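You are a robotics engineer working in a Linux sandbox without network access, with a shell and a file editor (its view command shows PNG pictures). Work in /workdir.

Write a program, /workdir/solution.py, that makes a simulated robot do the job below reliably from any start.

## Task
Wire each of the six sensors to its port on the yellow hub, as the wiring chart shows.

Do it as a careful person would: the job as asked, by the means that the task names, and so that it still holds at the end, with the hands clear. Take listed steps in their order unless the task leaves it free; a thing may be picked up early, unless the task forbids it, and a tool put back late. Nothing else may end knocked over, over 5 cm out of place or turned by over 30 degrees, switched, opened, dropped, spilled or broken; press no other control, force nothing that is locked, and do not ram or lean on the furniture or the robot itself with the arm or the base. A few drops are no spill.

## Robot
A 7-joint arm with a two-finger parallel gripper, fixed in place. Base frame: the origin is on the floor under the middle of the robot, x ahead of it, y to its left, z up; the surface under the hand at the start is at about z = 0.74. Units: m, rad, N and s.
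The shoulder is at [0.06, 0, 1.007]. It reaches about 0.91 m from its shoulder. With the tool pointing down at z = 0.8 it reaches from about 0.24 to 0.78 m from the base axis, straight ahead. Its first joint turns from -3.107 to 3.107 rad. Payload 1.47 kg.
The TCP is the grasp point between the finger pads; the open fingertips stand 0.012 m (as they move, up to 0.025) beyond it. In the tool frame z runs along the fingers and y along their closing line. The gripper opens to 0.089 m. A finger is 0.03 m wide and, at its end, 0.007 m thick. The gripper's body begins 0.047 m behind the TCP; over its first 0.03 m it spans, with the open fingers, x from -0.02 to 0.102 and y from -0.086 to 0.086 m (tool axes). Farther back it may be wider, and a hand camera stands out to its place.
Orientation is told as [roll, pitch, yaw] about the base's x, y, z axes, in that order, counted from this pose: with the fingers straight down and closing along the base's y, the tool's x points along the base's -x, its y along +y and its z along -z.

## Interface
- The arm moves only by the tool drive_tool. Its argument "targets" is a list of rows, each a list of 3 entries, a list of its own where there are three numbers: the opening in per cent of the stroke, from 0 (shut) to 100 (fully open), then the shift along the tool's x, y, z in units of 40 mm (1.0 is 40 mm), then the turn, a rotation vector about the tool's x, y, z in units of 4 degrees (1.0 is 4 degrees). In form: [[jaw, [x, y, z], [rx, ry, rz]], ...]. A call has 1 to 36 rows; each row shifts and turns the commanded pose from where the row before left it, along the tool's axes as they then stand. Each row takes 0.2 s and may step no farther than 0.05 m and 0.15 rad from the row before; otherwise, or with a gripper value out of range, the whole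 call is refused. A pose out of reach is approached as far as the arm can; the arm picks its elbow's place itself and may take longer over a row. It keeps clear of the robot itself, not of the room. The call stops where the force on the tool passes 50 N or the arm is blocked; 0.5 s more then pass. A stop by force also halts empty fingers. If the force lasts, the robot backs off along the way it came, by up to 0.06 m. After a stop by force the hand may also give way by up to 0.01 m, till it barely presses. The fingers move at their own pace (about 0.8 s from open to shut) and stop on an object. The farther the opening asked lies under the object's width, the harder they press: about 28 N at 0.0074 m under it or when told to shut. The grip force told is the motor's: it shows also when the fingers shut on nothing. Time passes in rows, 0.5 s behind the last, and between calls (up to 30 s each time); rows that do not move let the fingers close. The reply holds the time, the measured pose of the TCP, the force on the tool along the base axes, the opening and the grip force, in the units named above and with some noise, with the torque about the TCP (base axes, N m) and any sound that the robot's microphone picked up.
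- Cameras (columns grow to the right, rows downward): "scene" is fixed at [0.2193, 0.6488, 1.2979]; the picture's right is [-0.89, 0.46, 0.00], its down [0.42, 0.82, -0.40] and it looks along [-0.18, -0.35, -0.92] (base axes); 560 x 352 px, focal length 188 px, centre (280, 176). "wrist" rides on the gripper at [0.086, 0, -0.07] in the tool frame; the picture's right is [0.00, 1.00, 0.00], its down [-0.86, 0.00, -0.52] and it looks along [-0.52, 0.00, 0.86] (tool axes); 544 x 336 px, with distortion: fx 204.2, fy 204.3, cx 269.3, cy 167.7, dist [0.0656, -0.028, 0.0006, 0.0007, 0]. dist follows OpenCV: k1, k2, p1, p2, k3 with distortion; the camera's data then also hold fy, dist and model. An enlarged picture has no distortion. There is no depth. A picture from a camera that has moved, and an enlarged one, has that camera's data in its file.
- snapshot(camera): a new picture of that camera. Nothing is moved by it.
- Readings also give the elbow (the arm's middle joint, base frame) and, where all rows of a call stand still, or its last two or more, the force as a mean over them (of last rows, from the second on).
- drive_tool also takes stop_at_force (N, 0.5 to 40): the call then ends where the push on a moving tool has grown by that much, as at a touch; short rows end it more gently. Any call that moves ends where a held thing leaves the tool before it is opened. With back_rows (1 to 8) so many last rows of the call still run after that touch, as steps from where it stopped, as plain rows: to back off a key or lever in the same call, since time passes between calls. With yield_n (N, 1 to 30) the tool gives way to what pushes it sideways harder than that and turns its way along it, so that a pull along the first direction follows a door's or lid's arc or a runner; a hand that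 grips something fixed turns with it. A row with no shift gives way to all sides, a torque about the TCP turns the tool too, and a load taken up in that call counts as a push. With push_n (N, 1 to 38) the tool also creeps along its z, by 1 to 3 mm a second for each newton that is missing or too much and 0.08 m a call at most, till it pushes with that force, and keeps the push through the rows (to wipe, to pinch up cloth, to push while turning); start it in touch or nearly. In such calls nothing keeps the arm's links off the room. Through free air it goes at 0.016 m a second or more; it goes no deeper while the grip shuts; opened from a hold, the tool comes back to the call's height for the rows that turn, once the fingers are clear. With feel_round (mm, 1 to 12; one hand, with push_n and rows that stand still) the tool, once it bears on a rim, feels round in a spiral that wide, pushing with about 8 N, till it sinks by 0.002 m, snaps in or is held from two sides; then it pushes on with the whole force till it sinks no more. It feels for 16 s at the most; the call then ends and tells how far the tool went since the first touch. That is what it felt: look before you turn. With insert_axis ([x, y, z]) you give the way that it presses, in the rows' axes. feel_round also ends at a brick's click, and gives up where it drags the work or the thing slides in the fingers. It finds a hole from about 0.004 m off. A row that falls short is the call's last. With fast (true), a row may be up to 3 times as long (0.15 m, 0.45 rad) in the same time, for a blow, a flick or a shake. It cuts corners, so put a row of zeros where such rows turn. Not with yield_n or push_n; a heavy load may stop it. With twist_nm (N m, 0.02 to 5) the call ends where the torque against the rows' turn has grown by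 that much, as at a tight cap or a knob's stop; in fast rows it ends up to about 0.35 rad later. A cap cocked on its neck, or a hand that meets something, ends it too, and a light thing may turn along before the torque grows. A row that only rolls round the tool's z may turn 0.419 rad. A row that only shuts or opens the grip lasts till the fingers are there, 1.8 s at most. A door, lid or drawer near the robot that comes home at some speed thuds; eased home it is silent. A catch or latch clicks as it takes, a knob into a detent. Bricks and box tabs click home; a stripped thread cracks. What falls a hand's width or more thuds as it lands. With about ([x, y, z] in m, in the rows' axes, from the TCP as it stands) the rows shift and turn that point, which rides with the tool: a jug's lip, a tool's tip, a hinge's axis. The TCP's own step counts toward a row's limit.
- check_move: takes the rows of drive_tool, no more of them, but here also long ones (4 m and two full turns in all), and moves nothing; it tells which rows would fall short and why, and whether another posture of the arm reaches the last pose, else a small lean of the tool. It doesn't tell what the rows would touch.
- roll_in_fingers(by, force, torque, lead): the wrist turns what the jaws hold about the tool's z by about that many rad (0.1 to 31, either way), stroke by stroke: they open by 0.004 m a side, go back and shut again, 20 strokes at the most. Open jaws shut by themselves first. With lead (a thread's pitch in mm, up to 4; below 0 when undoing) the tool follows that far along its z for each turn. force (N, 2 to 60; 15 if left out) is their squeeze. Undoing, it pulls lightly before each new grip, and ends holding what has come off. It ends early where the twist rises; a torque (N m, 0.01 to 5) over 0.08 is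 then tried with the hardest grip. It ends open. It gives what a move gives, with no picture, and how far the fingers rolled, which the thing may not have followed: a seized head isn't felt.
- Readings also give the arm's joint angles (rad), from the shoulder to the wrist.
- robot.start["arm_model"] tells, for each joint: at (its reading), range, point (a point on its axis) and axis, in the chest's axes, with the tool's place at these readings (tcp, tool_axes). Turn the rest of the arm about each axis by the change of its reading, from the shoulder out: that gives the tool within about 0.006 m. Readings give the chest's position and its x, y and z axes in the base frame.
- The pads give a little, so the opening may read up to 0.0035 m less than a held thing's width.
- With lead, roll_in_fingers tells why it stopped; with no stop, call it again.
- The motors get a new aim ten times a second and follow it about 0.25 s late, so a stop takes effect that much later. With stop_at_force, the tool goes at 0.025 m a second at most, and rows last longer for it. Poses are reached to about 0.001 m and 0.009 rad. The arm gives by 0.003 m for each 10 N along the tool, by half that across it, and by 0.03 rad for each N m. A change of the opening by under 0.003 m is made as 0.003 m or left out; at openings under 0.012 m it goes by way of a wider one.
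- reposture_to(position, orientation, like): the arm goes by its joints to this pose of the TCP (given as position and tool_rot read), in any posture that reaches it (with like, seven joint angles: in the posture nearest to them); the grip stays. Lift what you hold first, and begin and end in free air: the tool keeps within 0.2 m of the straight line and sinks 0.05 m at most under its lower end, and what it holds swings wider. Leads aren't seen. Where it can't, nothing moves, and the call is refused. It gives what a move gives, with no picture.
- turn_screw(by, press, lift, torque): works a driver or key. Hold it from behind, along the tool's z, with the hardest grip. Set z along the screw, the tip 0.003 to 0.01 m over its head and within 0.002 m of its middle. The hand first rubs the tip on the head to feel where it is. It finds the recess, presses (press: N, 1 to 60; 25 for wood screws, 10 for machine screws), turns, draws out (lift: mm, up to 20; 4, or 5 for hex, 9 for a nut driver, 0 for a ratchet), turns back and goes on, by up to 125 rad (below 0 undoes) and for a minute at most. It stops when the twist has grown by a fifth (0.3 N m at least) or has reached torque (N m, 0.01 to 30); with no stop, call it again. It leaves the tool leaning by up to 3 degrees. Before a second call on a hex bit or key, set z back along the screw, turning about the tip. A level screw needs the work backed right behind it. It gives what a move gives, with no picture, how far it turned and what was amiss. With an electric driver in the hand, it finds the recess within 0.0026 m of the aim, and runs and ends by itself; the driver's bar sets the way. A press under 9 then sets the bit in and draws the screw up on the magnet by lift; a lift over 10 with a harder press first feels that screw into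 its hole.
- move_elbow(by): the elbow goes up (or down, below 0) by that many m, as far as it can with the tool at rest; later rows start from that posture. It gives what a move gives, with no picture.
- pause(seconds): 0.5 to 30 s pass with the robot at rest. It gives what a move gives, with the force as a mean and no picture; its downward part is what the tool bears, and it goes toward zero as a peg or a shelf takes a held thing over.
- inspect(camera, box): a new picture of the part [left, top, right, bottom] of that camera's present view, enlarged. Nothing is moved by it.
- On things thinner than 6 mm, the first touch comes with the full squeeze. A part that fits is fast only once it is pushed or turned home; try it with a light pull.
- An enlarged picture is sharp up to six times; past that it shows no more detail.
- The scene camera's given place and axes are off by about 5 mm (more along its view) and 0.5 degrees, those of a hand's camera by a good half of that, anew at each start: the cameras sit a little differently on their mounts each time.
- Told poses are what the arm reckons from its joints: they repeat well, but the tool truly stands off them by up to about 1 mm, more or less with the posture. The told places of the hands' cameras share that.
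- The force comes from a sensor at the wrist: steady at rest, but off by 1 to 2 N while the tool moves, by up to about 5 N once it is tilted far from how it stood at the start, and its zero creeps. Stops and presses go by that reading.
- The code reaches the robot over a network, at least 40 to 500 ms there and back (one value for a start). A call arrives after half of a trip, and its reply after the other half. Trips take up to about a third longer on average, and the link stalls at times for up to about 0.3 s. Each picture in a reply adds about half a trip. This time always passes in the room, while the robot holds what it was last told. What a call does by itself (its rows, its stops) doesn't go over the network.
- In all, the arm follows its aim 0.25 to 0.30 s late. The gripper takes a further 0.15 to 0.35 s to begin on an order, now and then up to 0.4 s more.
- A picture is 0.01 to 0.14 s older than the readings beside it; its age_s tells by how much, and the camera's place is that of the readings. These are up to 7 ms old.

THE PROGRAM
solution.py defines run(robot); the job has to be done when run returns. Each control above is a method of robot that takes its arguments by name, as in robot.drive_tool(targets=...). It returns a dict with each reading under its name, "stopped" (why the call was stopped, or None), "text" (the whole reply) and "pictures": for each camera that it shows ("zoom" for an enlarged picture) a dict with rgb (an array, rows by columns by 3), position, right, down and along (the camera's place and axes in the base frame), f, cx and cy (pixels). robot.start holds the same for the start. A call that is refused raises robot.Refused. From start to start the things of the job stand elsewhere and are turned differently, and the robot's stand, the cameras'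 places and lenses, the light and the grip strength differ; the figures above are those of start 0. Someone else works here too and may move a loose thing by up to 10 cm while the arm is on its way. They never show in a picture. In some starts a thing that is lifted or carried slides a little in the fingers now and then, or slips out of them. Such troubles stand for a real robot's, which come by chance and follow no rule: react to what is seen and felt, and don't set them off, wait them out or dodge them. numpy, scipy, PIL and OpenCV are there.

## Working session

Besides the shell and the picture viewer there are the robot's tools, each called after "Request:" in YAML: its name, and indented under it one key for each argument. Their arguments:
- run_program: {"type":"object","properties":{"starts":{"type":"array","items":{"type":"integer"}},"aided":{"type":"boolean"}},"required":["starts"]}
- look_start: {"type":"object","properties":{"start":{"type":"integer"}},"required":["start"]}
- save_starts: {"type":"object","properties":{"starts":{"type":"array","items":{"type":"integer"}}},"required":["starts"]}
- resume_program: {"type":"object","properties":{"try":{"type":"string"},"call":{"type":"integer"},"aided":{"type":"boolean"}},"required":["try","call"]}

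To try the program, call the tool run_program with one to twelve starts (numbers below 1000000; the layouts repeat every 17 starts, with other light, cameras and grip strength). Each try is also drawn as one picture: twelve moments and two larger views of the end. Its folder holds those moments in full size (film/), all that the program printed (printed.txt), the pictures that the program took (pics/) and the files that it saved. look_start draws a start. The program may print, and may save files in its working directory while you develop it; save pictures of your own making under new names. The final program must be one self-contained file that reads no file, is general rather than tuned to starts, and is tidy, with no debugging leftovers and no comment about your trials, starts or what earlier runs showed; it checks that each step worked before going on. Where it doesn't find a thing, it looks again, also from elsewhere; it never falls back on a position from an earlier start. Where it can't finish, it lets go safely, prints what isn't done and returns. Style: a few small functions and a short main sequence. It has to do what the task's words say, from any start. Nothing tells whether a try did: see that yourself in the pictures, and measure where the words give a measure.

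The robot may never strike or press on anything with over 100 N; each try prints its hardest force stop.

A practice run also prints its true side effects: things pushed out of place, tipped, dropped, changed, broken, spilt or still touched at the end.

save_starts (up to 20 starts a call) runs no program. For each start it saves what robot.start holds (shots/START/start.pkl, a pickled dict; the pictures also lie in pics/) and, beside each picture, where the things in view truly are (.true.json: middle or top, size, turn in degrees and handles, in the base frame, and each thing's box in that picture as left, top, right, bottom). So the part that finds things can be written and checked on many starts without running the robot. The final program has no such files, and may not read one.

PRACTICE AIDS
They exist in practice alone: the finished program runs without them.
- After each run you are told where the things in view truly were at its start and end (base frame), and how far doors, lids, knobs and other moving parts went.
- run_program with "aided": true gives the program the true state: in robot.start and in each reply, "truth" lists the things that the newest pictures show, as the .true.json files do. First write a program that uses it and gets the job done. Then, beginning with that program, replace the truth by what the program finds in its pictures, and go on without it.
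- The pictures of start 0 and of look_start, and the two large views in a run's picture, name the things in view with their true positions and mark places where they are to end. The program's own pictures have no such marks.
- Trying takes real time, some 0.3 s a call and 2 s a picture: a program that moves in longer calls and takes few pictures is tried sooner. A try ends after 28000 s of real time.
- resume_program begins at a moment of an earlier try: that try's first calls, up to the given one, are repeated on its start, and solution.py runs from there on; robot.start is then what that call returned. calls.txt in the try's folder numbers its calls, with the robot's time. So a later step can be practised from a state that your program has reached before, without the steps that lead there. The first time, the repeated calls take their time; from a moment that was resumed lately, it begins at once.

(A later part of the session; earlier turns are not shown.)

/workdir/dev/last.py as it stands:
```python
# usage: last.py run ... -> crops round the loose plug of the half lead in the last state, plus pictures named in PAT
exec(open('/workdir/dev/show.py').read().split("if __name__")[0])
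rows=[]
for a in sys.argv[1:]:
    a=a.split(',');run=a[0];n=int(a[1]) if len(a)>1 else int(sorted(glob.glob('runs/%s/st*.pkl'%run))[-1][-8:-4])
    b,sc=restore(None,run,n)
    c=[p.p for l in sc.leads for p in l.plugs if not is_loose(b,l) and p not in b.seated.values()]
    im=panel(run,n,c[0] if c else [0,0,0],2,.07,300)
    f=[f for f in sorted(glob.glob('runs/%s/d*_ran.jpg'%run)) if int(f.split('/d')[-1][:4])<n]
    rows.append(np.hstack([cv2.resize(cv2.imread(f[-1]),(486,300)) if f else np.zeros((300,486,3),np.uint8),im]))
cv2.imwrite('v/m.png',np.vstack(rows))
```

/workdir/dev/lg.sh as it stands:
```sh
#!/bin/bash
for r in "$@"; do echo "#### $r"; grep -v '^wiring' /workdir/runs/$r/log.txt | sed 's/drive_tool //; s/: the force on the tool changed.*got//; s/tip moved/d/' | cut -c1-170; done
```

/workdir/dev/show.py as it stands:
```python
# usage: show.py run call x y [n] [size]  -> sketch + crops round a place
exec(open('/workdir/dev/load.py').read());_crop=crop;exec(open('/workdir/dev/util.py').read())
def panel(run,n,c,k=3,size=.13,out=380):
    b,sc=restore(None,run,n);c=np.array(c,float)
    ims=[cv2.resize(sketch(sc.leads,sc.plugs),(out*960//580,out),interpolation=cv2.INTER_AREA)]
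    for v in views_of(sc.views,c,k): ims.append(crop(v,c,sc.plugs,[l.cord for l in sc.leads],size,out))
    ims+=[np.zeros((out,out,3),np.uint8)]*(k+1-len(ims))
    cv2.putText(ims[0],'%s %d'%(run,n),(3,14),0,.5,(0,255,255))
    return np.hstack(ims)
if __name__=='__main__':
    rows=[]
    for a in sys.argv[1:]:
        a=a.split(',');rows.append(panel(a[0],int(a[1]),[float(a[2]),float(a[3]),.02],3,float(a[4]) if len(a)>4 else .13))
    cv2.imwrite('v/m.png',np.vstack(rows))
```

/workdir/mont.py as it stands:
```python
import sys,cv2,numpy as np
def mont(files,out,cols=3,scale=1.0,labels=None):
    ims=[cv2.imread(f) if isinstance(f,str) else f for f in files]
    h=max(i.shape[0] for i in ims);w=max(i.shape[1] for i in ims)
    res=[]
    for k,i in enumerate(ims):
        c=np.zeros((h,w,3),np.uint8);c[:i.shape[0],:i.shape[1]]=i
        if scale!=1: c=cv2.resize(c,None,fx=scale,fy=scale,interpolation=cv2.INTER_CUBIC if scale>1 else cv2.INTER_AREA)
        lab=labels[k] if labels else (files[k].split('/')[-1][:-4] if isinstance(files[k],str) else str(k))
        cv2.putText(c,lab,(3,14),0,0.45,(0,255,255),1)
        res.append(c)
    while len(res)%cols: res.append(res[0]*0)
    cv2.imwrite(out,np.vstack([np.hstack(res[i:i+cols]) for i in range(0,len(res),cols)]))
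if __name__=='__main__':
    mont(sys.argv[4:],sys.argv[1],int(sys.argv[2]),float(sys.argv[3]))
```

```bash
cd /workdir; dev/lg.sh 026_start0 026_start1 026_start2 026_start3
```

```text
#### 026_start0
== call 41 t=48 real 54 seated [] views 22 plugs 12 p2:0.84 g2:0.85 r2:0.81 y2:0.66 b2:0.67 w2:0.45
 step plug_in (3, 7) 1.6
 take green plug w8 roll -0.77 cost 0.5 at [150, -91, 40] z [ 0.05 -0.11 -0.99]
  down 47 F [ 0.  -0.1  0.4] open 8.1 depth [8.7 5.1]
 land 49 [-180, 260, 0] -> [47, -2, 150]
  held 51 found 0.77 d [-0.  -1.5  2. ] roll -0.77 pitch 0.31 x 23.2 depth [8.3 4.6] open 8.1
 roll 51 wall [20, -20] roll -0.77
 push 55 socket 3 heading -0.15
  held 57 found 0.67 d [-1.8  0.5  0.5] roll -0.03 pitch 0.27 x 23.6 depth [6.9 3.7] open 8.1
  held 59 found 0.77 d [0.  0.1 0.1] roll -0.04 pitch 0.27 x 23.5 depth [6.7 3.5] open 8.1
   call 64  ['heard: snap'] [-6.1 -4.9 14.9] open 0.0081
== call 94 t=173 real 214 seated [3] views 16 plugs 10 g2:0.78 b2:0.72 y2:0.65 r2:0.40 w2:0.43
 step plug_in (7, 3) 0.4
 take green plug w8 roll 1.52 cost 0.4 at [-107, 195, 31] z [ 0.06 -0.2  -0.98]
  down 100 F [ 0.  -0.1  0.2] open 8.1 depth [5.1 5.4]
  held 102 found 0.72 d [-0.1 -0.1  0.3] roll 1.46 pitch -0.06 x 23.8 depth [4.6 5.4] open 8.1
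 roll 102 wall [20, 201] roll 1.46
 push 106 socket 7 heading 0.45
  held 108 found 0.61 d [-2.3  1.9  0. ] roll -0.04 pitch -0.16 x 24.5 depth [4.2 6.1] open 8.1
  held 110 found 0.74 d [-0.3 -0.1 -0.2] roll -0.03 pitch -0.17 x 24.6 depth [4.4 6.5] open 8.1
   call 115  ['heard: snap'] [-0.5 -4.  10.6] open 0.0081
== call 176 t=281 real 763 seated [3, 7] views 32 plugs 12 p2:0.86 r2:0.78 g2:0.69 y2:0.70 b2:0.70 w2:0.48
 step plug_in (2, 10) 2.2
 take red plug w8 roll 0.00 cost 0.3 at [99, -122, 55] z [ 0.  0. -1.]
  down 182 F [ 0.1 -0.1  0.2] open 8.1 depth [7.9 8. ]
 land 184 [-180, -280, 0] -> [-24, 17, 150]
 push 186 socket 2 heading 0.15
  held 188 found 0.59 d [0.9 1.6 0.1] roll -0.03 pitch 0.01 x 23.8 depth [7.6 7.5] open 8.1
  held 190 found 0.57 d [0.1 0.2 0.1] roll -0.03 pitch 0.01 x 23.9 depth [7.5 7.4] open 8.1
   call 196  ['heard: snap'] [-4.8 -5.2 18.9] open 0.0081
== call 227 t=418 real 1345 seated [2, 3, 7] views 16 plugs 10 p2:0.81 r2:0.81 g2:0.71 b2:0.70 y2:0.44
 step straighten (10, 2) 1.0
 take red plug w14 roll -1.77 cost 0.0 at [-138, -175, 29] z [ 0.  0. -1.]
  down 233 F [ 0.1  0.2 -0.2] open 13.5 depth [1.2 1.1]
   call 234 stopped in row 29: the force on the tool [] [ 2.5 -0.5 -0.3] open 0.0135
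 SETBACK 234 the cord caught at [-136, 180, 63] F [ 2.5 -0.5 -0.3] open 13.5
== call 290 t=648 real 1682 seated [2, 3, 7] views 32 plugs 12 p2:0.83 r2:0.80 b2:0.76 y2:0.69 g2:0.63 w2:0.46
 step plug_in (10, 2) 0.7
 take red plug w8 roll -1.67 cost 0.7 at [-110, -94, 27] z [-0.04  0.03 -1.  ]
  down 296 F [ 1.  -0.6  2.7] open 8.3 depth [4.8 4.1]
  held 298 found 0.68 d [ 1.2 -0.1  1.1] roll -1.54 pitch -0.16 x 24.5 depth [5.9 7.8] open 8.1
 roll 298 wall [20, -201] roll -1.54
 push 302 socket 10 heading -0.45
  held 304 found 0.65 d [-3.8 -0.5 -0.6] roll 0.01 pitch -0.28 x 24.7 depth [6.2 9.5] open 8.1
  held 306 found 0.75 d [5.7 2.  1.3] roll -0.04 pitch -0.13 x 25.3 depth [4.8 6.4] open 8.1
  held 308 found 0.77 d [ 0.2 -0.3  0.1] roll -0.03 pitch -0.13 x 25.3 depth [4.7 6.3] open 8.1
   call 314  ['heard: snap'] [-6.8 -1.9 15.9] open 0.0081
== call 369 t=771 real 1801 seated [2, 3, 7, 10] views 32 plugs 12 p2:0.80 b2:0.72 y2:0.69 g2:0.66 r2:0.66 w2:0.46
 step plug_in (1, 6) 0.4
 take purple plug w14 roll -0.00 cost 0.1 at [80, -282, 52] z [-0.07  0.07 -0.99]
  down 375 F [0.5 0.5 0. ] open 14.0 depth [11.7 13.1]
 land 377 [-180, 340, 0] -> [-1, 55, 150]
 push 379 socket 1 heading -0.30
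  held 381 found 0.73 d [-0.3 -0.3 -0. ] roll -0.02 pitch -0.11 x -0.4 depth [11.8 13.2] open 14.0
  held 383 found 0.71 d [-0.9  0.2 -0. ] roll -0.01 pitch -0.14 x -0.4 depth [11.9 13.6] open 14.0
   call 388  ['heard: snap'] [ 0.1 -6.8 11.7] open 0.0140
== call 415 t=901 real 1930 seated [1, 2, 3, 7, 10] views 14 plugs 12 p2:0.77 r2:0.68 b2:0.69 g2:0.63 y2:0.63 w2:0.39
#### 026_start1
== call 37 t=39 real 47 seated [] views 22 plugs 12 r2:0.80 y2:0.74 g2:0.78 p2:0.75 b2:0.68 w2:0.57
 step plug_in (3, 7) 1.0
 take purple plug w8 roll 1.82 cost 0.9 at [126, -369, 30] z [ 0.18 -0.2  -0.96]
  down 43 F [-0.2 -0.2 -0.3] open 8.1 depth [6.6 3.8]
 land 45 [-180, 220, 0] -> [40, -39, 150]
  held 47 found 0.65 d [ 0.7 -0.2 -3.3] roll 1.62 pitch 0.20 x 24.4 depth [7.9 5.5] open 8.1
 roll 47 wall [20, -20] roll 1.62
 push 51 socket 3 heading -0.15
  held 53 found 0.53 d [-8.4  0.2  0.2] roll 0.00 pitch -0.04 x 24.8 depth [ 9.8 10.3] open 8.1
  held 55 found 0.55 d [-1.6 -0.4 -0.6] roll 0.01 pitch -0.08 x 24.7 depth [10.6 11.6] open 8.1
  held 57 found 0.59 d [ 0.3  0.1 -0.2] roll 0.00 pitch -0.08 x 24.7 depth [10.9 11.8] open 8.1
  held 67 found 0.42 d [-3.6 -3.2 -1.3] roll 0.09 pitch -0.16 x 24.0 depth [12.3 14.2] open 8.1
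  held 69 found 0.49 d [ 1.2  0.5 -0. ] roll 0.08 pitch -0.12 x 24.0 depth [12.3 13.8] open 8.1
  held 71 found 0.45 d [-0.3  1.5 -0.2] roll 0.04 pitch -0.13 x 23.9 depth [12.6 14.1] open 8.1
  held 73 found 0.46 d [ 0.6 -0.4 -0. ] roll 0.05 pitch -0.12 x 24.2 depth [12.6 14. ] open 8.1
  held 82 found 0.46 d [-0.3 -0.9 -0.2] roll 0.07 pitch -0.13 x 24.2 depth [12.8 14.4] open 8.1
  held 84 found 0.46 d [ 0.2  2.6 -0. ] roll -0.01 pitch -0.14 x 24.5 depth [12.9 14.5] open 8.1
  held 86 found 0.45 d [-0.1 -2.3 -0.1] roll 0.06 pitch -0.14 x 24.6 depth [12.9 14.5] open 8.1
  held 88 found 0.44 d [ 0.5 -0.4 -0. ] roll 0.07 pitch -0.13 x 25.0 depth [12.9 14.5] open 8.1
 SETBACK 95 the plug did not click in at [-27, -12, 103] F [-0.1  0.1 -0.7] open 8.1
   call 99 stopped in row 1: the force on the tool  [] [-0.2  0.1 -0.5] open 0.0081
== call 151 t=230 real 321 seated [] views 32 plugs 12 y2:0.75 r2:0.77 p2:0.75 g2:0.76 b2:0.70 w2:0.56
 step plug_in (3, 7) -1.4
 take purple plug w8 roll 1.11 cost 0.5 at [-166, 33, 35] z [ 0.06 -0.13 -0.99]
  down 157 F [-0.1 -0.1 -0.2] open 8.1 depth [10.5  7.1]
 land 159 [-180, 220, 0] -> [52, -39, 150]
  held 161 found 0.75 d [-0.9 -0.1  0.5] roll 1.14 pitch 0.26 x 22.9 depth [10.5  7.4] open 8.1
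 roll 161 wall [20, -20] roll 1.14
 push 165 socket 3 heading -0.15
  held 167 found 0.43 d [-8.6  1.2  0.7] roll -0.03 pitch 0.03 x 22.4 depth [11.3 10.9] open 8.1
  held 169 found 0.39 d [-0.1  1.4 -0.3] roll -0.07 pitch 0.04 x 21.9 depth [11.4 10.9] open 8.1
  held 171 found 0.42 d [-0.1  0.  -0.4] roll -0.07 pitch 0.05 x 21.4 depth [11.7 11.1] open 8.1
  held 181 found 0.38 d [-4.3 -1.4  0.3] roll -0.02 pitch -0.08 x 21.6 depth [12.5 13.4] open 8.1
  held 183 found 0.38 d [ 0.8 -2.3  0. ] roll 0.05 pitch -0.05 x 21.5 depth [12.2 12.8] open 8.1
  held 185 found 0.39 d [ 0.6 -0.1  0.2] roll 0.06 pitch -0.03 x 21.5 depth [11.9 12.2] open 8.1
  held 195 found 0.44 d [-0.2 -2.  -0.4] roll 0.12 pitch -0.02 x 21.0 depth [12.1 12.3] open 8.1
  held 197 found 0.46 d [ 0.4 -0.1  0.1] roll 0.12 pitch -0.01 x 21.3 depth [11.9 12.1] open 8.1
 SETBACK 204 the plug did not click in at [-24, -14, 104] F [-0.2  0.1 -0.3] open 8.1
   call 208 stopped in row 1: the force on the tool  [] [-0.1  0.2 -0.2] open 0.0081
== call 262 t=465 real 1469 seated [] views 32 plugs 12 y2:0.76 r2:0.80 g2:0.78 b2:0.72 p2:0.70 w2:0.58
 step plug_in (3, 7) -1.6
 take purple plug w8 roll 1.01 cost 0.3 at [-146, 54, 34] z [ 0.18  0.   -0.98]
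  down 268 F [-0.4  0.3  0.1] open 8.1 depth [5.9 4.8]
   call 269 stopped in row 1: the held thing left th [] [-0.2  0.2  0.1] open 0.0000
 SETBACK 269 the thing slipped out at [-152, 53, 67] F [-0.2  0.2  0.1] open 0.0
== call 323 t=648 real 1701 seated [] views 32 plugs 12 y2:0.76 r2:0.79 g2:0.77 b2:0.71 p2:0.71 w2:0.59
 step plug_in (4, 11) -1.0
 take red plug w8 roll 1.61 cost 0.6 at [-105, -102, 26] z [-0.02 -0.01 -1.  ]
  down 329 F [-0.5  0.3  0.1] open 8.1 depth [5.5 3.6]
 land 331 [-180, -320, 0] -> [42, -60, 150]
  held 333 found 0.76 d [-0.7  0.1  0.4] roll 1.57 pitch 0.15 x 22.2 depth [5.3 3.5] open 8.1
 roll 333 wall [20, -40] roll 1.57
 push 337 socket 4 heading 0.15
  held 339 found 0.76 d [-4.   0.1  0.6] roll 0.01 pitch 0.05 x 22.0 depth [6.  5.4] open 8.1
  held 341 found 0.84 d [ 0.7 -0.3  0.3] roll 0.03 pitch 0.07 x 22.2 depth [5.6 4.7] open 8.1
   call 346  ['heard: snap'] [-5.7  5.4 14.9] open 0.0081
== call 371 t=766 real 1818 seated [4] views 14 plugs 7 r2:0.85 p2:0.70 g2:0.67 b1:0.70
 step bring_over (11, 4) 2.6
 take red cord 52 cost 2.6 at [-126, -198, 40] z [ 0.  0. -1.]
  down 377 F [-0.6  0.1  0.4] open 3.6 depth [4.8 4.8]
 land 379 [-180, -367, 0] -> [-182, -218, 50]
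== call 405 t=824 real 1871 seated [4] views 14 plugs 7 r2:0.84 g2:0.70 p2:0.69 b1:0.70
 step plug_in (11, 4) 1.6
 take red plug w8 roll 1.60 cost 1.6 at [-124, -216, 27] z [ 0.01  0.02 -1.  ]
   call 410 stopped in row 3: the force on the tool  [] [-0.6  0.7  1.9] open 0.0224
  down 412 F [-0.4  1.1  4.6] open 8.1 depth [2.2 0.3]
  held 414 found 0.38 d [-0.2  1.   7.5] roll 1.33 pitch 0.25 x 22.5 depth [ 1.6 -1.5] open 8.1
 roll 414 wall [20, -229] roll 1.33
 push 418 socket 11 heading -0.45
  held 420 found 0.27 d [ 3.4 -5.8 -1.5] roll 0.18 pitch 0.35 x 22.4 depth [ 0.5 -3.7] open 8.1
 SETBACK 420 the plug is not seen in the hand at [-14, -268, 122] F [-0.7  0.3  0.2] open 8.1
== call 480 t=936 real 1983 seated [4] views 32 plugs 12 r2:0.85 y2:0.75 g2:0.73 b2:0.71 p2:0.70 w2:0.58
#### 026_start2
== call 43 t=58 real 55 seated [] views 22 plugs 12 w2:0.84 p2:0.80 b2:0.79 g2:0.84 y2:0.80 r2:0.72
 step plug_in (3, 7) 1.5
 take yellow plug w8 roll 0.72 cost 0.4 at [50, 106, 49] z [-0.03 -0.1  -0.99]
  down 49 F [-0.4 -0.4  0.8] open 8.1 depth [5.2 6.9]
 land 51 [-180, 200, 0] -> [45, -46, 150]
  held 53 found 0.66 d [0.7 1.8 0.1] roll 0.72 pitch -0.08 x 22.4 depth [6.1 7. ] open 8.1
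 roll 53 wall [20, -20] roll 0.72
 push 57 socket 3 heading -0.15
  held 59 found 0.78 d [-0.5 -1.3  0.2] roll 0.03 pitch -0.11 x 23.0 depth [5.9 7.2] open 8.1
  held 61 found 0.82 d [ 0.5  0.7 -0.2] roll 0.02 pitch -0.10 x 23.3 depth [6.1 7.3] open 8.1
   call 67  ['heard: snap'] [-7.6  0.9 18.1] open 0.0075
== call 97 t=184 real 210 seated [3] views 16 plugs 9 g2:0.51 y2:0.40 r1:0.70 w1:0.50 b1:0.18
 step bring_over (7, 3) 2.7
 take yellow cord 56 cost 2.7 at [-101, 138, 56] z [-0.22  0.2  -0.96]
  down 103 F [ 0.8 -0.1 -0.2] open 3.1 depth [3.1 3.1]
 land 105 [-180, 293, 0] -> [-197, 157, 49]
== call 136 t=253 real 290 seated [3] views 18 plugs 9 y2:0.56 r2:0.57 w2:0.33 g1:0.57 b1:0.37
 step straighten (7, 3) 1.1
 take yellow plug w14 roll 1.66 cost 0.1 at [-152, 170, 28] z [ 0.  0. -1.]
  down 142 F [ 0.5 -0.1  0. ] open 13.5 depth [3.5 1.4]
   call 144 stopped in row 20: the force on the tool [] [ 2.  -3.3  0.3] open 0.0135
 ran 144 reach 355 F [ 2.  -3.3  0.3]
== call 175 t=336 real 768 seated [3] views 16 plugs 9 y2:0.68 g2:0.59 w2:0.28 r1:0.73 b1:0.36
 step plug_in (7, 3) 0.5
 take yellow plug w8 roll 1.66 cost 0.5 at [-155, 242, 27] z [ 0.01 -0.05 -1.  ]
  down 181 F [ 0.3 -0.1  0. ] open 8.1 depth [ 2.6 -0.3]
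  held 183 found 0.55 d [ 0.1  0.1 -1.3] roll 1.61 pitch 0.40 x 24.1 depth [ 1.8 -3. ] open 8.1
 roll 183 wall [20, 201] roll 1.61
 push 187 socket 7 heading 0.45
  held 189 found 0.31 d [-6.4  6.   1.4] roll -0.19 pitch 0.21 x 24.6 depth [3.6 1. ] open 3.1
 SETBACK 189 the plug is not seen in the hand at [-15, 210, 124] F [ 1.1 -0.1 -0.7] open 3.1
   call 193 stopped in row 1: the force on the tool  [] [-0.1  0.   1. ] open 0.0031
== call 247 t=503 real 1367 seated [3] views 32 plugs 12 w2:0.84 p2:0.77 b2:0.76 g2:0.81 y2:0.67 r2:0.72
 step plug_in (7, 3) 1.9
 take yellow plug w8 roll 1.55 cost 0.4 at [-146, 241, 30] z [-0.09 -0.19 -0.98]
  down 253 F [ 0.8 -0.1  0.1] open 8.1 depth [4.6 4.4]
  held 255 found 0.66 d [-0.3 -0.1 -0.1] roll 1.45 pitch -0.03 x 23.6 depth [4.9 5.2] open 8.1
 roll 255 wall [20, 201] roll 1.45
 push 259 socket 7 heading 0.45
  held 261 found 0.52 d [-2.1  0.1  0. ] roll 0.01 pitch -0.11 x 23.9 depth [4.1 5.4] open 8.1
  held 263 found 0.68 d [ 0.9 -0.5  0.1] roll 0.03 pitch -0.10 x 24.7 depth [4.  5.2] open 8.1
   call 269  ['heard: snap'] [-4.2 -2.  15.1] open 0.0081
== call 326 t=740 real 1674 seated [3, 7] views 32 plugs 12 w2:0.85 b2:0.77 g2:0.81 p2:0.70 r2:0.69 y2:0.47
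 step plug_in (2, 10) 1.6
 take white plug w8 roll 0.93 cost 0.6 at [120, 169, 29] z [ 0.01 -0.15 -0.99]
  down 332 F [ 0.4 -0.6 -0.1] open 8.1 depth [10.2  7. ]
 land 334 [-180, -260, 0] -> [51, 1, 150]
  held 336 found 0.69 d [0.2 1.3 0.9] roll 0.95 pitch 0.27 x 23.4 depth [10.7  7.5] open 8.1
 roll 336 wall [20, 20] roll 0.95
 push 340 socket 2 heading -0.30
  held 342 found 0.77 d [-0.7 -0.8  0.6] roll 0.04 pitch 0.23 x 23.5 depth [9.8 7. ] open 8.1
  held 344 found 0.79 d [ 0.6 -0.6  0.6] roll 0.05 pitch 0.24 x 23.8 depth [9.  6.2] open 8.1
   call 349  ['heard: snap'] [-4.4  1.  12.9] open 0.0081
== call 381 t=896 real 1824 seated [2, 3, 7] views 16 plugs 12 p2:0.70 w2:0.69 y2:0.61 r2:0.73 g2:0.55 b1:0.24
#### 026_start3
== call 39 t=53 real 52 seated [] views 22 plugs 12 p2:0.84 g2:0.79 r2:0.81 y2:0.76 w2:0.69 b2:0.52
 step plug_in (2, 10) -1.5
 take yellow plug w8 roll 1.72 cost 0.4 at [4, 378, 28] z [-0.09 -0.11 -0.99]
  down 45 F [ 0.  -0.3 -0.3] open 8.0 depth [5.2 3.6]
 land 47 [-180, -280, 0] -> [-72, 41, 150]
  held 49 found 0.80 d [-1.1  0.3 -0.3] roll 1.58 pitch 0.13 x 22.8 depth [5.4 3.9] open 8.0
 roll 49 wall [-50, 20] roll 1.58
 push 53 socket 2 heading 0.15
  held 55 found 0.72 d [-5.7 -0.9  0.8] roll 0.02 pitch -0.06 x 24.1 depth [6.3 7. ] open 8.0
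  held 57 found 0.77 d [-0.8 -0.4  0. ] roll 0.02 pitch -0.07 x 23.7 depth [6.3 7.2] open 8.0
   call 62  ['heard: snap'] [-2.4 -3.8 11.9] open 0.0080
== call 92 t=192 real 211 seated [2] views 16 plugs 11 p2:0.69 y2:0.71 w2:0.50 b2:0.64 r2:0.45 g1:0.07
 step plug_in (10, 2) 0.3
 take yellow plug w8 roll 1.63 cost 0.3 at [-169, -63, 27] z [-0.    0.03 -1.  ]
  down 98 F [ 0.1 -0.2  0. ] open 8.0 depth [6.7 6.9]
  held 100 found 0.74 d [ 1.1  0.2 -0.6] roll 1.58 pitch -0.08 x 24.4 depth [6.7 7.6] open 8.0
 roll 100 wall [20, -141] roll 1.58
 push 104 socket 10 heading -0.45
  held 106 found 0.72 d [-5.9 -0.9 -0.5] roll 0.03 pitch -0.25 x 24.4 depth [ 7. 10.] open 8.0
  held 108 found 0.76 d [-0.2  0.5  0.2] roll 0.02 pitch -0.25 x 24.3 depth [6.8 9.9] open 8.0
   call 113  ['heard: snap'] [-4.4 -1.4 10.6] open 0.0080
== call 166 t=310 real 773 seated [2, 10] views 32 plugs 12 p2:0.87 g2:0.82 r2:0.82 y2:0.76 w2:0.71 b2:0.66
 step lay_out () 1.6
 take black cord 34 cost 3.5 at [9, 92, 165] z [ 0.  0. -1.]
 SETBACK 172 the fingers did not close on the thing at [9, 91, 163] F [ 0.  -0.5  0.1] open 0.0
== call 228 t=436 real 1272 seated [2, 10] views 32 plugs 12 p2:0.87 g2:0.82 r2:0.83 y2:0.75 w2:0.71 b2:0.65
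 step plug_in (4, 11) 1.8
 take green plug w8 roll 0.71 cost 0.5 at [138, -81, 31] z [-0.03 -0.28 -0.96]
  down 234 F [-0.1 -0.4 -0.3] open 8.0 depth [8.9 7.1]
 land 236 [-180, -340, 0] -> [46, -81, 150]
  held 238 found 0.69 d [2.3 0.4 1. ] roll 0.77 pitch 0.19 x 24.4 depth [8.  5.7] open 8.0
 roll 238 wall [20, -60] roll 0.77
 push 242 socket 4 heading 0.15
  held 244 found 0.84 d [-0.5 -0.7 -0.2] roll 0.01 pitch 0.19 x 24.0 depth [7.7 5.5] open 8.0
  held 246 found 0.84 d [-0.4  0.   0.1] roll 0.01 pitch 0.18 x 23.8 depth [7.7 5.5] open 8.0
   call 252  ['heard: snap'] [-4.1 -6.6 16.4] open 0.0077
== call 279 t=630 real 1629 seated [2, 4, 10] views 14 plugs 12 g2:0.86 p2:0.70 y2:0.70 w2:0.52 b2:0.63 r2:0.42
 step straighten (11, 4) 1.3
 take green plug w14 roll -1.11 cost 0.3 at [-109, -177, 28] z [ 0.  0. -1.]
  down 285 F [ 0.4 -0.1  0. ] open 13.4 depth [15.5 15.7]
   call 287 stopped in row 26: the force on the tool [] [-0.9  3.2  0.2] open 0.0134
 ran 287 reach 365 F [-0.9  3.2  0.2]
== call 314 t=717 real 1692 seated [2, 4, 10] views 14 plugs 12 g2:0.81 p2:0.69 y2:0.55 w2:0.49 b2:0.64 r2:0.33
 step plug_in (11, 4) 1.1
 take green plug w8 roll -1.70 cost 1.1 at [-119, -243, 26] z [ 0.01 -0.01 -1.  ]
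  down 320 F [ 0.4 -0.3  0.1] open 8.0 depth [5.  3.5]
  held 322 found 0.74 d [-0.3  0.1  0.2] roll -1.55 pitch 0.23 x 23.7 depth [4.3 1.5] open 8.0
 roll 322 wall [20, -289] roll -1.55
 push 326 socket 11 heading -0.45
  held 328 found 0.74 d [-6.9 -1.1  1.6] roll 0.02 pitch 0.02 x 24.1 depth [5.1 4.8] open 8.0
  held 330 found 0.77 d [-0.2 -0.4  0. ] roll 0.03 pitch 0.01 x 24.2 depth [5.1 4.9] open 8.0
   call 336  ['heard: snap'] [-4.6 -2.  14.4] open 0.0080
== call 390 t=842 real 1810 seated [2, 4, 10, 11] views 32 plugs 12 p2:0.88 g2:0.78 r2:0.83 w2:0.72 y2:0.59 b2:0.64
```

```bash
cd /workdir && dev/lg.sh 026_start4 026_start9 026_start11; cat runs/026_start4/printed.txt; tail -3 runs/026_start4/calls.txt | cut -c1-300; ls runs/026_start4
```

```text
#### 026_start4
== call 39 t=44 real 53 seated [] views 22 plugs 12 p2:0.82 r2:0.81 g2:0.79 b2:0.73 y2:0.71 w2:0.61
 step plug_in (3, 7) 0.9
 take red plug w14 roll 0.00 cost 0.0 at [75, -123, 51] z [ 0.03 -0.02 -1.  ]
  down 46 F [-0.1 -0.2  2. ] open 14.0 depth [11.8 11.6]
 land 48 [-180, 260, 0] -> [0, -19, 150]
 push 50 socket 3 heading -0.15
  held 52 found 0.61 d [-1.2 -1.  -0.3] roll -0.00 pitch -0.02 x 0.3 depth [12.4 12.6] open 14.0
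  held 54 found 0.67 d [ 1.5 -0.3 -0.2] roll 0.00 pitch 0.03 x -0.0 depth [12.1 11.7] open 14.0
  held 56 found 0.66 d [ 2.  -0.4  0.3] roll 0.01 pitch 0.09 x 0.1 depth [11.2 10.2] open 14.0
  held 58 found 0.69 d [-2.8  0.4  0.3] roll -0.01 pitch 0.02 x -0.5 depth [11.5 11.2] open 14.0
   call 63  ['heard: snap'] [ 0.6 -1.5 11.9] open 0.0140
== call 94 t=173 real 202 seated [3] views 16 plugs 9 r2:0.76 g2:0.68 w2:0.60 p2:0.28 y1:0.41
 step plug_in (7, 3) 1.4
 take red plug w8 roll 1.65 cost 1.4 at [-134, 216, 27] z [-0.  0. -1.]
  down 100 F [ 1.5 -0.2  4.4] open 8.5 depth [2.3 0.5]
  held 102 found 0.54 d [ 1.5 -0.2 -0.2] roll 1.54 pitch 0.13 x 25.9 depth [2.8 1.3] open 7.9
 roll 102 wall [20, 229] roll 1.54
   call 104 stopped in row 6: the held thing left th [] [0.4 0.6 0. ] open 0.0000
 SETBACK 105 the plug did not turn at [37, 206, 102] F [0.3 0.  0. ] open 0.0
== call 163 t=255 real 305 seated [3] views 32 plugs 12 p2:0.87 y2:0.75 g2:0.75 b2:0.74 r2:0.62 w2:0.51
 step bring_over (7, 3) 2.9
 take red cord 42 cost 2.9 at [17, 161, 73] z [ 0.  0. -1.]
  down 169 F [0.7 0.3 0.1] open 3.2 depth [4.1 4. ]
 land 171 [-180, 293, 0] -> [-145, 111, 55]
#### 026_start9
== call 37 t=63 real 61 seated [] views 22 plugs 12 g2:0.86 y2:0.78 b2:0.75 w2:0.75 p2:0.71 r2:0.69
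 step plug_in (3, 7) 1.1
 take black plug w14 roll 0.00 cost 0.0 at [75, 77, 52] z [-0.01  0.01 -1.  ]
  down 43 F [-0.5  0.   0.3] open 13.9 depth [11.9 12.1]
 land 45 [-180, 260, 0] -> [-1, -18, 150]
 push 47 socket 3 heading -0.15
  held 49 found 0.64 d [ 0.2 -0.3 -1. ] roll 0.02 pitch 0.02 x -0.4 depth [12.5 12.3] open 13.9
  held 51 found 0.60 d [-2.5  1.1 -0. ] roll -0.00 pitch -0.04 x -0.7 depth [13.  13.5] open 13.9
  held 53 found 0.73 d [0.2 0.2 0.3] roll -0.00 pitch -0.03 x -1.1 depth [12.6 12.9] open 13.9
   call 58  ['heard: snap'] [-5.6 -1.7 14.5] open 0.0139
== call 87 t=198 real 209 seated [3] views 16 plugs 8 b2:0.83 g2:0.77 y2:0.74 r1:0.60 w1:0.45
 step bring_over (7, 3) 2.7
 take black cord 52 cost 2.7 at [-111, 141, 43] z [ 0.01  0.3  -0.96]
  down 93 F [ 0.1  0.  -0.6] open 3.1 depth [3.6 3.6]
 land 95 [-180, 293, 0] -> [-182, 144, 50]
== call 127 t=274 real 290 seated [3] views 18 plugs 8 b2:0.84 g2:0.76 y2:0.74 r1:0.62 w1:0.43
 step bring_over (7, 3) 2.6
 take black cord 52 cost 2.6 at [-168, 133, 41] z [ 0.  0. -1.]
  down 133 F [ 0.1 -0.5 -0.1] open 3.1 depth [4.9 4.9]
 land 135 [-180, 293, 0] -> [-182, 144, 50]
== call 169 t=360 real 790 seated [3] views 18 plugs 8 b2:0.82 g2:0.76 y2:0.74 r1:0.61 w1:0.45
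 step bring_over (7, 3) 2.6
 take black cord 52 cost 2.6 at [-164, 136, 41] z [ 0.  0. -1.]
  down 175 F [ 0.5 -0.2 -0.4] open 3.7 depth [4.  4.1]
 land 177 [-180, 293, 0] -> [-182, 144, 50]
== call 209 t=477 real 1321 seated [3] views 18 plugs 8 b2:0.84 g2:0.77 y2:0.73 r1:0.60 w1:0.44
 step bring_over (7, 3) 2.6
 take black cord 52 cost 2.6 at [-162, 135, 42] z [ 0.  0. -1.]
  down 215 F [0.6 0.2 0.1] open 3.7 depth [4.4 4.4]
 land 217 [-180, 293, 0] -> [-182, 144, 50]
== call 252 t=565 real 1418 seated [3] views 18 plugs 8 b2:0.84 g2:0.77 y2:0.70 w1:0.45
 step bring_over (7, 3) 2.6
 take black cord 52 cost 2.6 at [-163, 136, 41] z [ 0.  0. -1.]
  down 258 F [ 0.5  0.  -0.1] open 3.7 depth [4.1 4.1]
 land 260 [-180, 293, 0] -> [-182, 144, 50]
== call 293 t=762 real 1672 seated [3] views 18 plugs 8 b2:0.84 g2:0.77 y2:0.72 w1:0.53
#### 026_start11
== call 39 t=55 real 53 seated [] views 22 plugs 12 r2:0.84 p2:0.83 w2:0.76 g2:0.78 y2:0.70 b2:0.63
 step lay_out () 1.0
 take black cord 52 cost 2.9 at [27, -34, 74] z [ 0.  0. -1.]
  down 45 F [ 0.1  0.  -0.2] open 3.2 depth [3.7 3.7]
 land 47 [-165, 150, 0] -> [-165, -116, 47]
== call 106 t=182 real 181 seated [] views 32 plugs 12 p2:0.85 r2:0.82 b2:0.81 w2:0.77 y2:0.73 g2:0.76
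 step plug_in (3, 7) 0.0
 take black plug w8 roll -1.65 cost 2.0 at [-155, -145, 27] z [-0.06  0.04 -1.  ]
  down 112 F [0.7 0.7 2.2] open 8.0 depth [4.3 1.1]
 land 114 [-180, 260, 0] -> [41, -2, 150]
  held 116 found 0.70 d [-0.8  0.   2.7] roll -1.45 pitch 0.40 x 22.4 depth [ 3.8 -1. ] open 8.0
 roll 116 wall [20, -20] roll -1.45
 push 120 socket 3 heading -0.15
  held 122 found 0.31 d [-8.8 -0.   2.4] roll -0.02 pitch 0.16 x 21.7 depth [5.2 3.3] open 2.7
 SETBACK 122 the plug is not seen in the hand at [-13, -18, 122] F [-0.2 -1.1 -0.2] open 2.7
== call 178 t=391 real 1229 seated [] views 32 plugs 12 p2:0.86 r2:0.81 b2:0.85 w2:0.76 y2:0.73 g2:0.76
 step plug_in (3, 7) -0.2
 take black plug w14 roll -0.25 cost 1.7 at [-159, 68, 36] z [ 0.   -0.52 -0.86]
  down 184 F [-1.4 -1.   3.4] open 14.1 depth [ 1.9 -3.1]
 land 186 [-180, 260, 0] -> [8, -24, 150]
 push 188 socket 3 heading -0.15
  held 190 found 0.39 d [ 0.8 -0.1 -1.1] roll -0.29 pitch 0.45 x -0.2 depth [ 2.2 -3.1] open 14.1
  held 192 found 0.40 d [-4.4 -0.3  1.9] roll -0.27 pitch 0.31 x 0.1 depth [ 3.5 -0.2] open 14.1
  held 194 found 0.41 d [ 6.  -0.1 -2.8] roll -0.27 pitch 0.48 x 0.3 depth [ 2.4 -3.3] open 14.1
  held 196 found 0.47 d [-2.3 -0.1  1.3] roll -0.27 pitch 0.40 x 0.5 depth [ 3.  -1.8] open 14.1
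  held 206 found 0.30 d [ 2.6  0.  -1.5] roll -0.27 pitch 0.48 x 0.3 depth [ 2.5 -3.3] open 14.1
 SETBACK 206 the plug is not seen in the hand at [6, -24, 113] F [ 0.1 -0.3 -0.5] open 14.1
   call 210 stopped in row 1: the force on the tool  [] [-0.5 -0.3  1.3] open 0.0137
== call 265 t=576 real 1481 seated [] views 32 plugs 12 p2:0.87 r2:0.83 b2:0.84 w2:0.77 g2:0.78 y2:0.73
 step lay_plug () 0.1
 take black plug w14 roll -0.27 cost 0.0 at [-154, 60, 28] z [ 0.  0. -1.]
  down 271 F [-0.1 -0.5 -0.2] open 13.7 depth [15.6  6.9]
 land 273 [-165, 120, 0] -> [-178, -215, 44]
== call 332 t=805 real 1715 seated [] views 32 plugs 12 p2:0.86 r2:0.82 b2:0.81 w2:0.77 g2:0.77 y2:0.74
 step plug_in (3, 7) -0.9
 take black plug w8 roll -1.66 cost 1.1 at [-168, -150, 26] z [ 0. -0. -1.]
  down 338 F [-0.5 -0.6  0.1] open 8.0 depth [4.8 2.4]
 SETBACK 339 the thing slipped out at [-116, 86, 469] F [-0.6 -0.7 -0.2] open 2.7
   call 343 stopped in row 1: the force on the tool  [] [-0.1 -0.8  1.1] open 0.0027
== call 400 t=942 real 1835 seated [] views 32 plugs 12 p2:0.85 r2:0.82 w2:0.76 b2:0.76 y2:0.75 g2:0.73
 step plug_in (3, 7) -0.0
 take black plug w8 roll 1.70 cost 1.9 at [-170, -45, 26] z [ 0.02 -0.03 -1.  ]
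  down 406 F [-0.8 -0.9  0.6] open 8.4 depth [3.  0.9]
 land 408 [-180, 220, 0] -> [41, -39, 150]
  held 410 found 0.67 d [ 2.1 -0.3 -2.6] roll 1.62 pitch 0.20 x 25.5 depth [2.7 0.3] open 8.0
 roll 410 wall [20, -20] roll 1.62
 push 414 socket 3 heading -0.15
  held 416 found 0.36 d [ 1.7 -6.3 -0.3] roll 0.18 pitch 0.23 x 25.7 depth [ 2.  -0.7] open 3.2
  held 418 found 0.38 d [ 7.2  5.  -2.2] roll 0.03 pitch 0.44 x 25.7 depth [ 0.4 -4.9] open 3.2
  held 420 found 0.36 d [ 6.4 -4.6 -4.9] roll 0.22 pitch 0.62 x 25.5 depth [-0.9 -8.3] open 3.2
  held 422 found 0.39 d [-5.3  5.3  5. ] roll -0.00 pitch 0.46 x 25.9 depth [-0.2 -5.8] open 3.2
  held 430 found 0.35 d [ 1.9  0.7 -1. ] roll -0.03 pitch 0.51 x 26.0 depth [-0.6 -6.7] open 3.2
 SETBACK 430 the plug is not seen in the hand at [-12, -15, 127] F [-0.6 -1.5  0.3] open 3.2
   call 434 stopped in row 1: the force on the tool  [] [-0.5 -0.1  1.8] open 0.0032
== call 496 t=1154 real 2035 seated [] views 32 plugs 12 p2:0.84 r2:0.82 w2:0.78 b2:0.78 g2:0.78 y2:0.73
Looking again: the plug did not turn
172 296.0 s drive_tool
173 300.9 s drive_tool
174 310.9 s drive_tool
calls.txt
d0039_chart.jpg
d0046_take.jpg
d0048_hang.jpg
d0052_held.jpg
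d0054_held.jpg
d0056_held.jpg
d0058_held.jpg
d0100_take.jpg
d0102_held.jpg
d0105_last.jpg
d0106_fail.jpg
d0107_fail.jpg
d0169_take.jpg
d0171_hang.jpg
film
film.png
log.txt
pics
printed.txt
sk0039.png
sk0094.png
sk0163.png
solution.py
st0039.pkl
st0094.pkl
st0163.pkl
```

```bash
cd /workdir && (dmesg 2>/dev/null | tail -5); cat dev/load.py | head -20; python3 dev/last.py 026_start9,127 026_start9,293 026_start2,175 026_start4,94; python3 mont.py v/n.png 3 0.9 runs/026_start1/d0053_held.jpg runs/026_start1/d0057_held.jpg runs/026_start1/d0171_held.jpg runs/026_start2/d0*179_take.jpg runs/026_start2/d0181_take.jpg runs/026_start2/d0183_held.jpg runs/026_start4/d0100_take.jpg 2>&1 | tail -1
```

```text
import glob,pickle,sys,time
sys.path.insert(0,'/workdir')
from mont import mont
for _f in sorted(glob.glob('/workdir/src/[a-y]_*.py')): exec(compile(open(_f).read(),_f,'exec'))
np.set_printoptions(precision=4,suppress=True,linewidth=170)
def dataset(s):
    d=pickle.load(open(f'/workdir/runs/0{13 if s<9 else 14}_start{s}/log.pkl','rb'))
    M=Pose(*d['mount']);B=Pose(*d['board']);mk=lambda L:[View(p,Pose(*h),o).placed(B,M) for p,h,o in L]
    return mk(d['views'])[:-1],Pose(*d['board']),[B.inverse()@Pose(*p) for p in d['plugs']],mk(d['chart'])
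def draw(view,plugs=(),cords=(),scale=1.0,pts=None):
    im=cv2.resize(view.rgb[:,:,::-1],None,fx=scale,fy=scale,interpolation=cv2.INTER_CUBIC)
    F=lambda P:np.round(((view.project(P)+.5)*scale-.5)*16).astype(np.int32)
    for k,p in enumerate(plugs):
        if not view.shows(p.p,-30): continue
        for part in (BODY,BOOT,COLLAR,PIN):
            cv2.polylines(im,[cv2.convexHull(F(p(plug_skin((part,),0.001))))],True,(0,255,0) if part in(BODY,BOOT) else (255,255,0),1,cv2.LINE_AA,4) if False else cv2.polylines(im,[cv2.convexHull(F(p(plug_skin((part,),0.001))))],True,(0,255,0) if part[1][0,1]<0.0061 and part is not PIN else (255,255,0),1,cv2.LINE_AA,4)
        cv2.putText(im,str(k),tuple((F(p.p)//16).tolist()),0,.4,(255,255,255))
    for c in cords:
        cv2.polylines(im,[F(c)],False,(255,255,0),1,cv2.LINE_AA,4)
    if pts is not None:
AttributeError: 'NoneType' object has no attribute 'shape'
```

View /workdir/v/m.png

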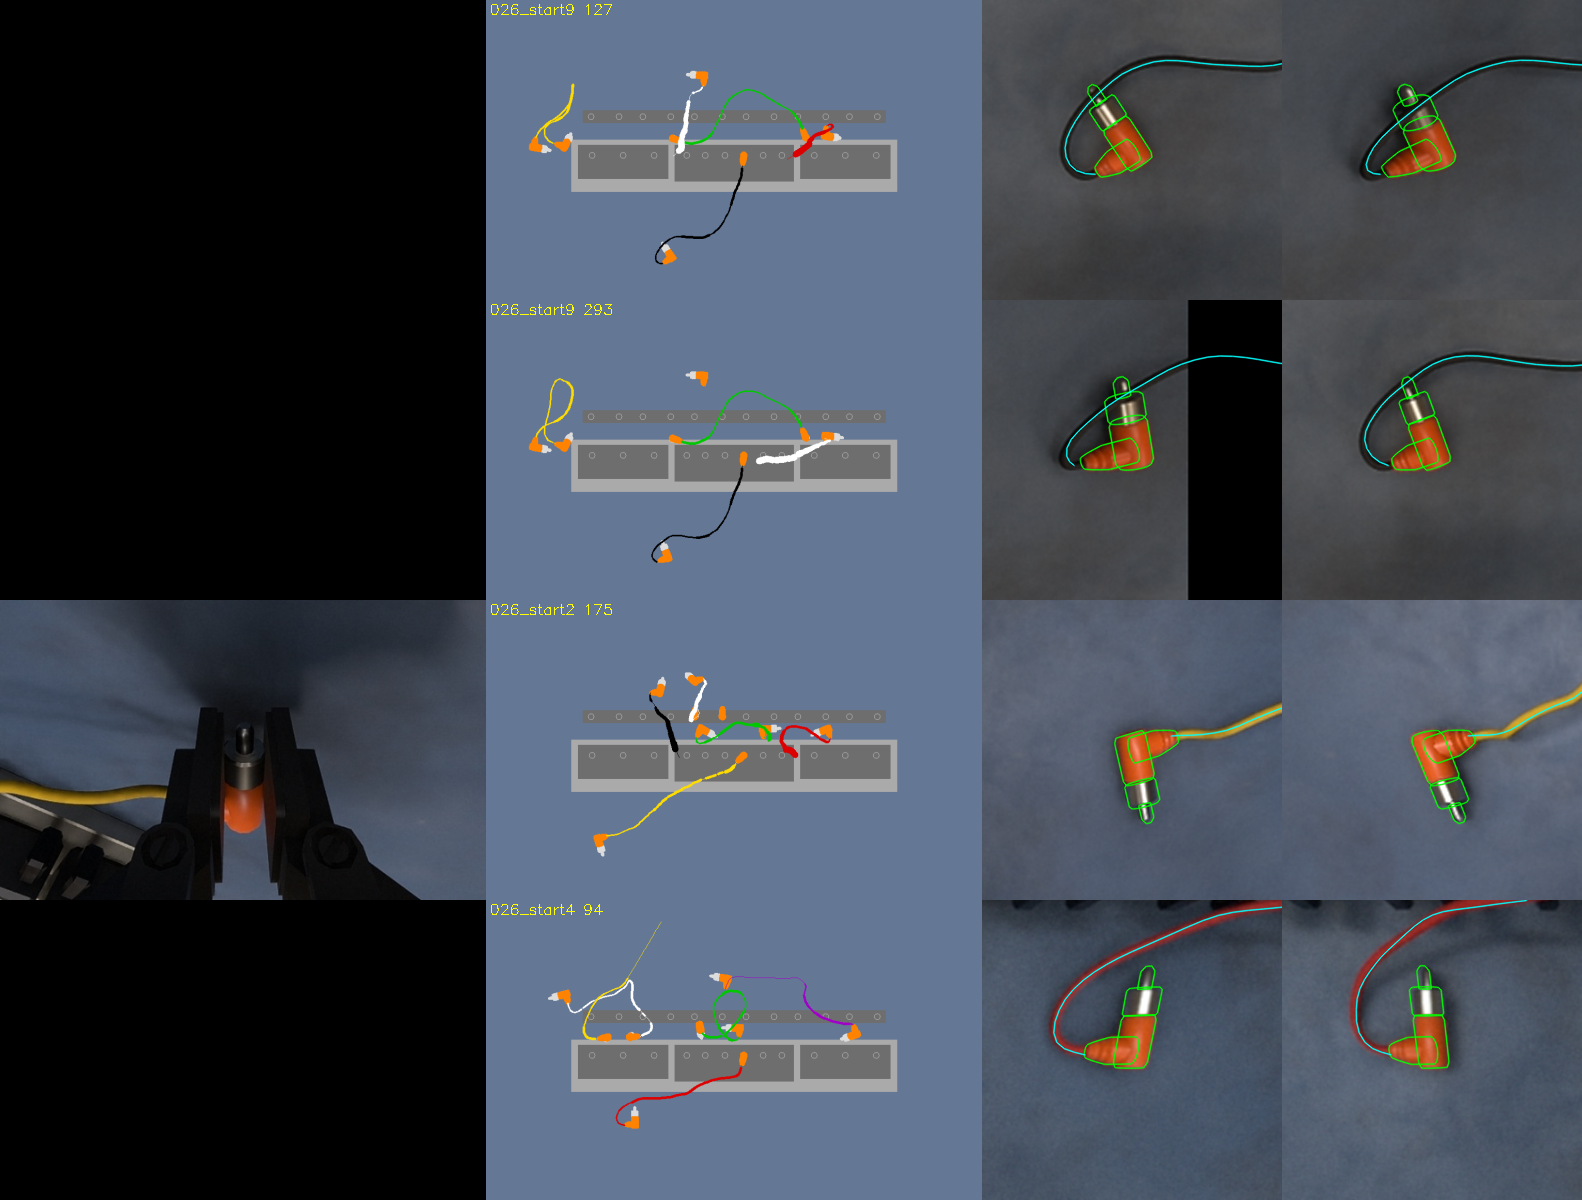

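```bash
cd /workdir && python3 mont.py v/n.png 4 0.8 runs/026_start11/d0112_take.jpg runs/026_start11/d0116_held.jpg runs/026_start11/d0122_held.jpg runs/026_start11/d0184_take.jpg runs/026_start11/d0271_take.jpg runs/026_start11/d0338_take.jpg runs/026_start11/d0406_take.jpg runs/026_start11/d0410_held.jpg runs/026_start1/d0043_take.jpg runs/026_start1/d0047_held.jpg runs/026_start1/d0057_held.jpg runs/026_start1/d0171_held.jpg runs/026_start1/d0268_take.jpg runs/026_start1/d0412_take.jpg runs/026_start2/d0181_take.jpg runs/026_start2/d0183_held.jpg
```

```text
(no output)
```

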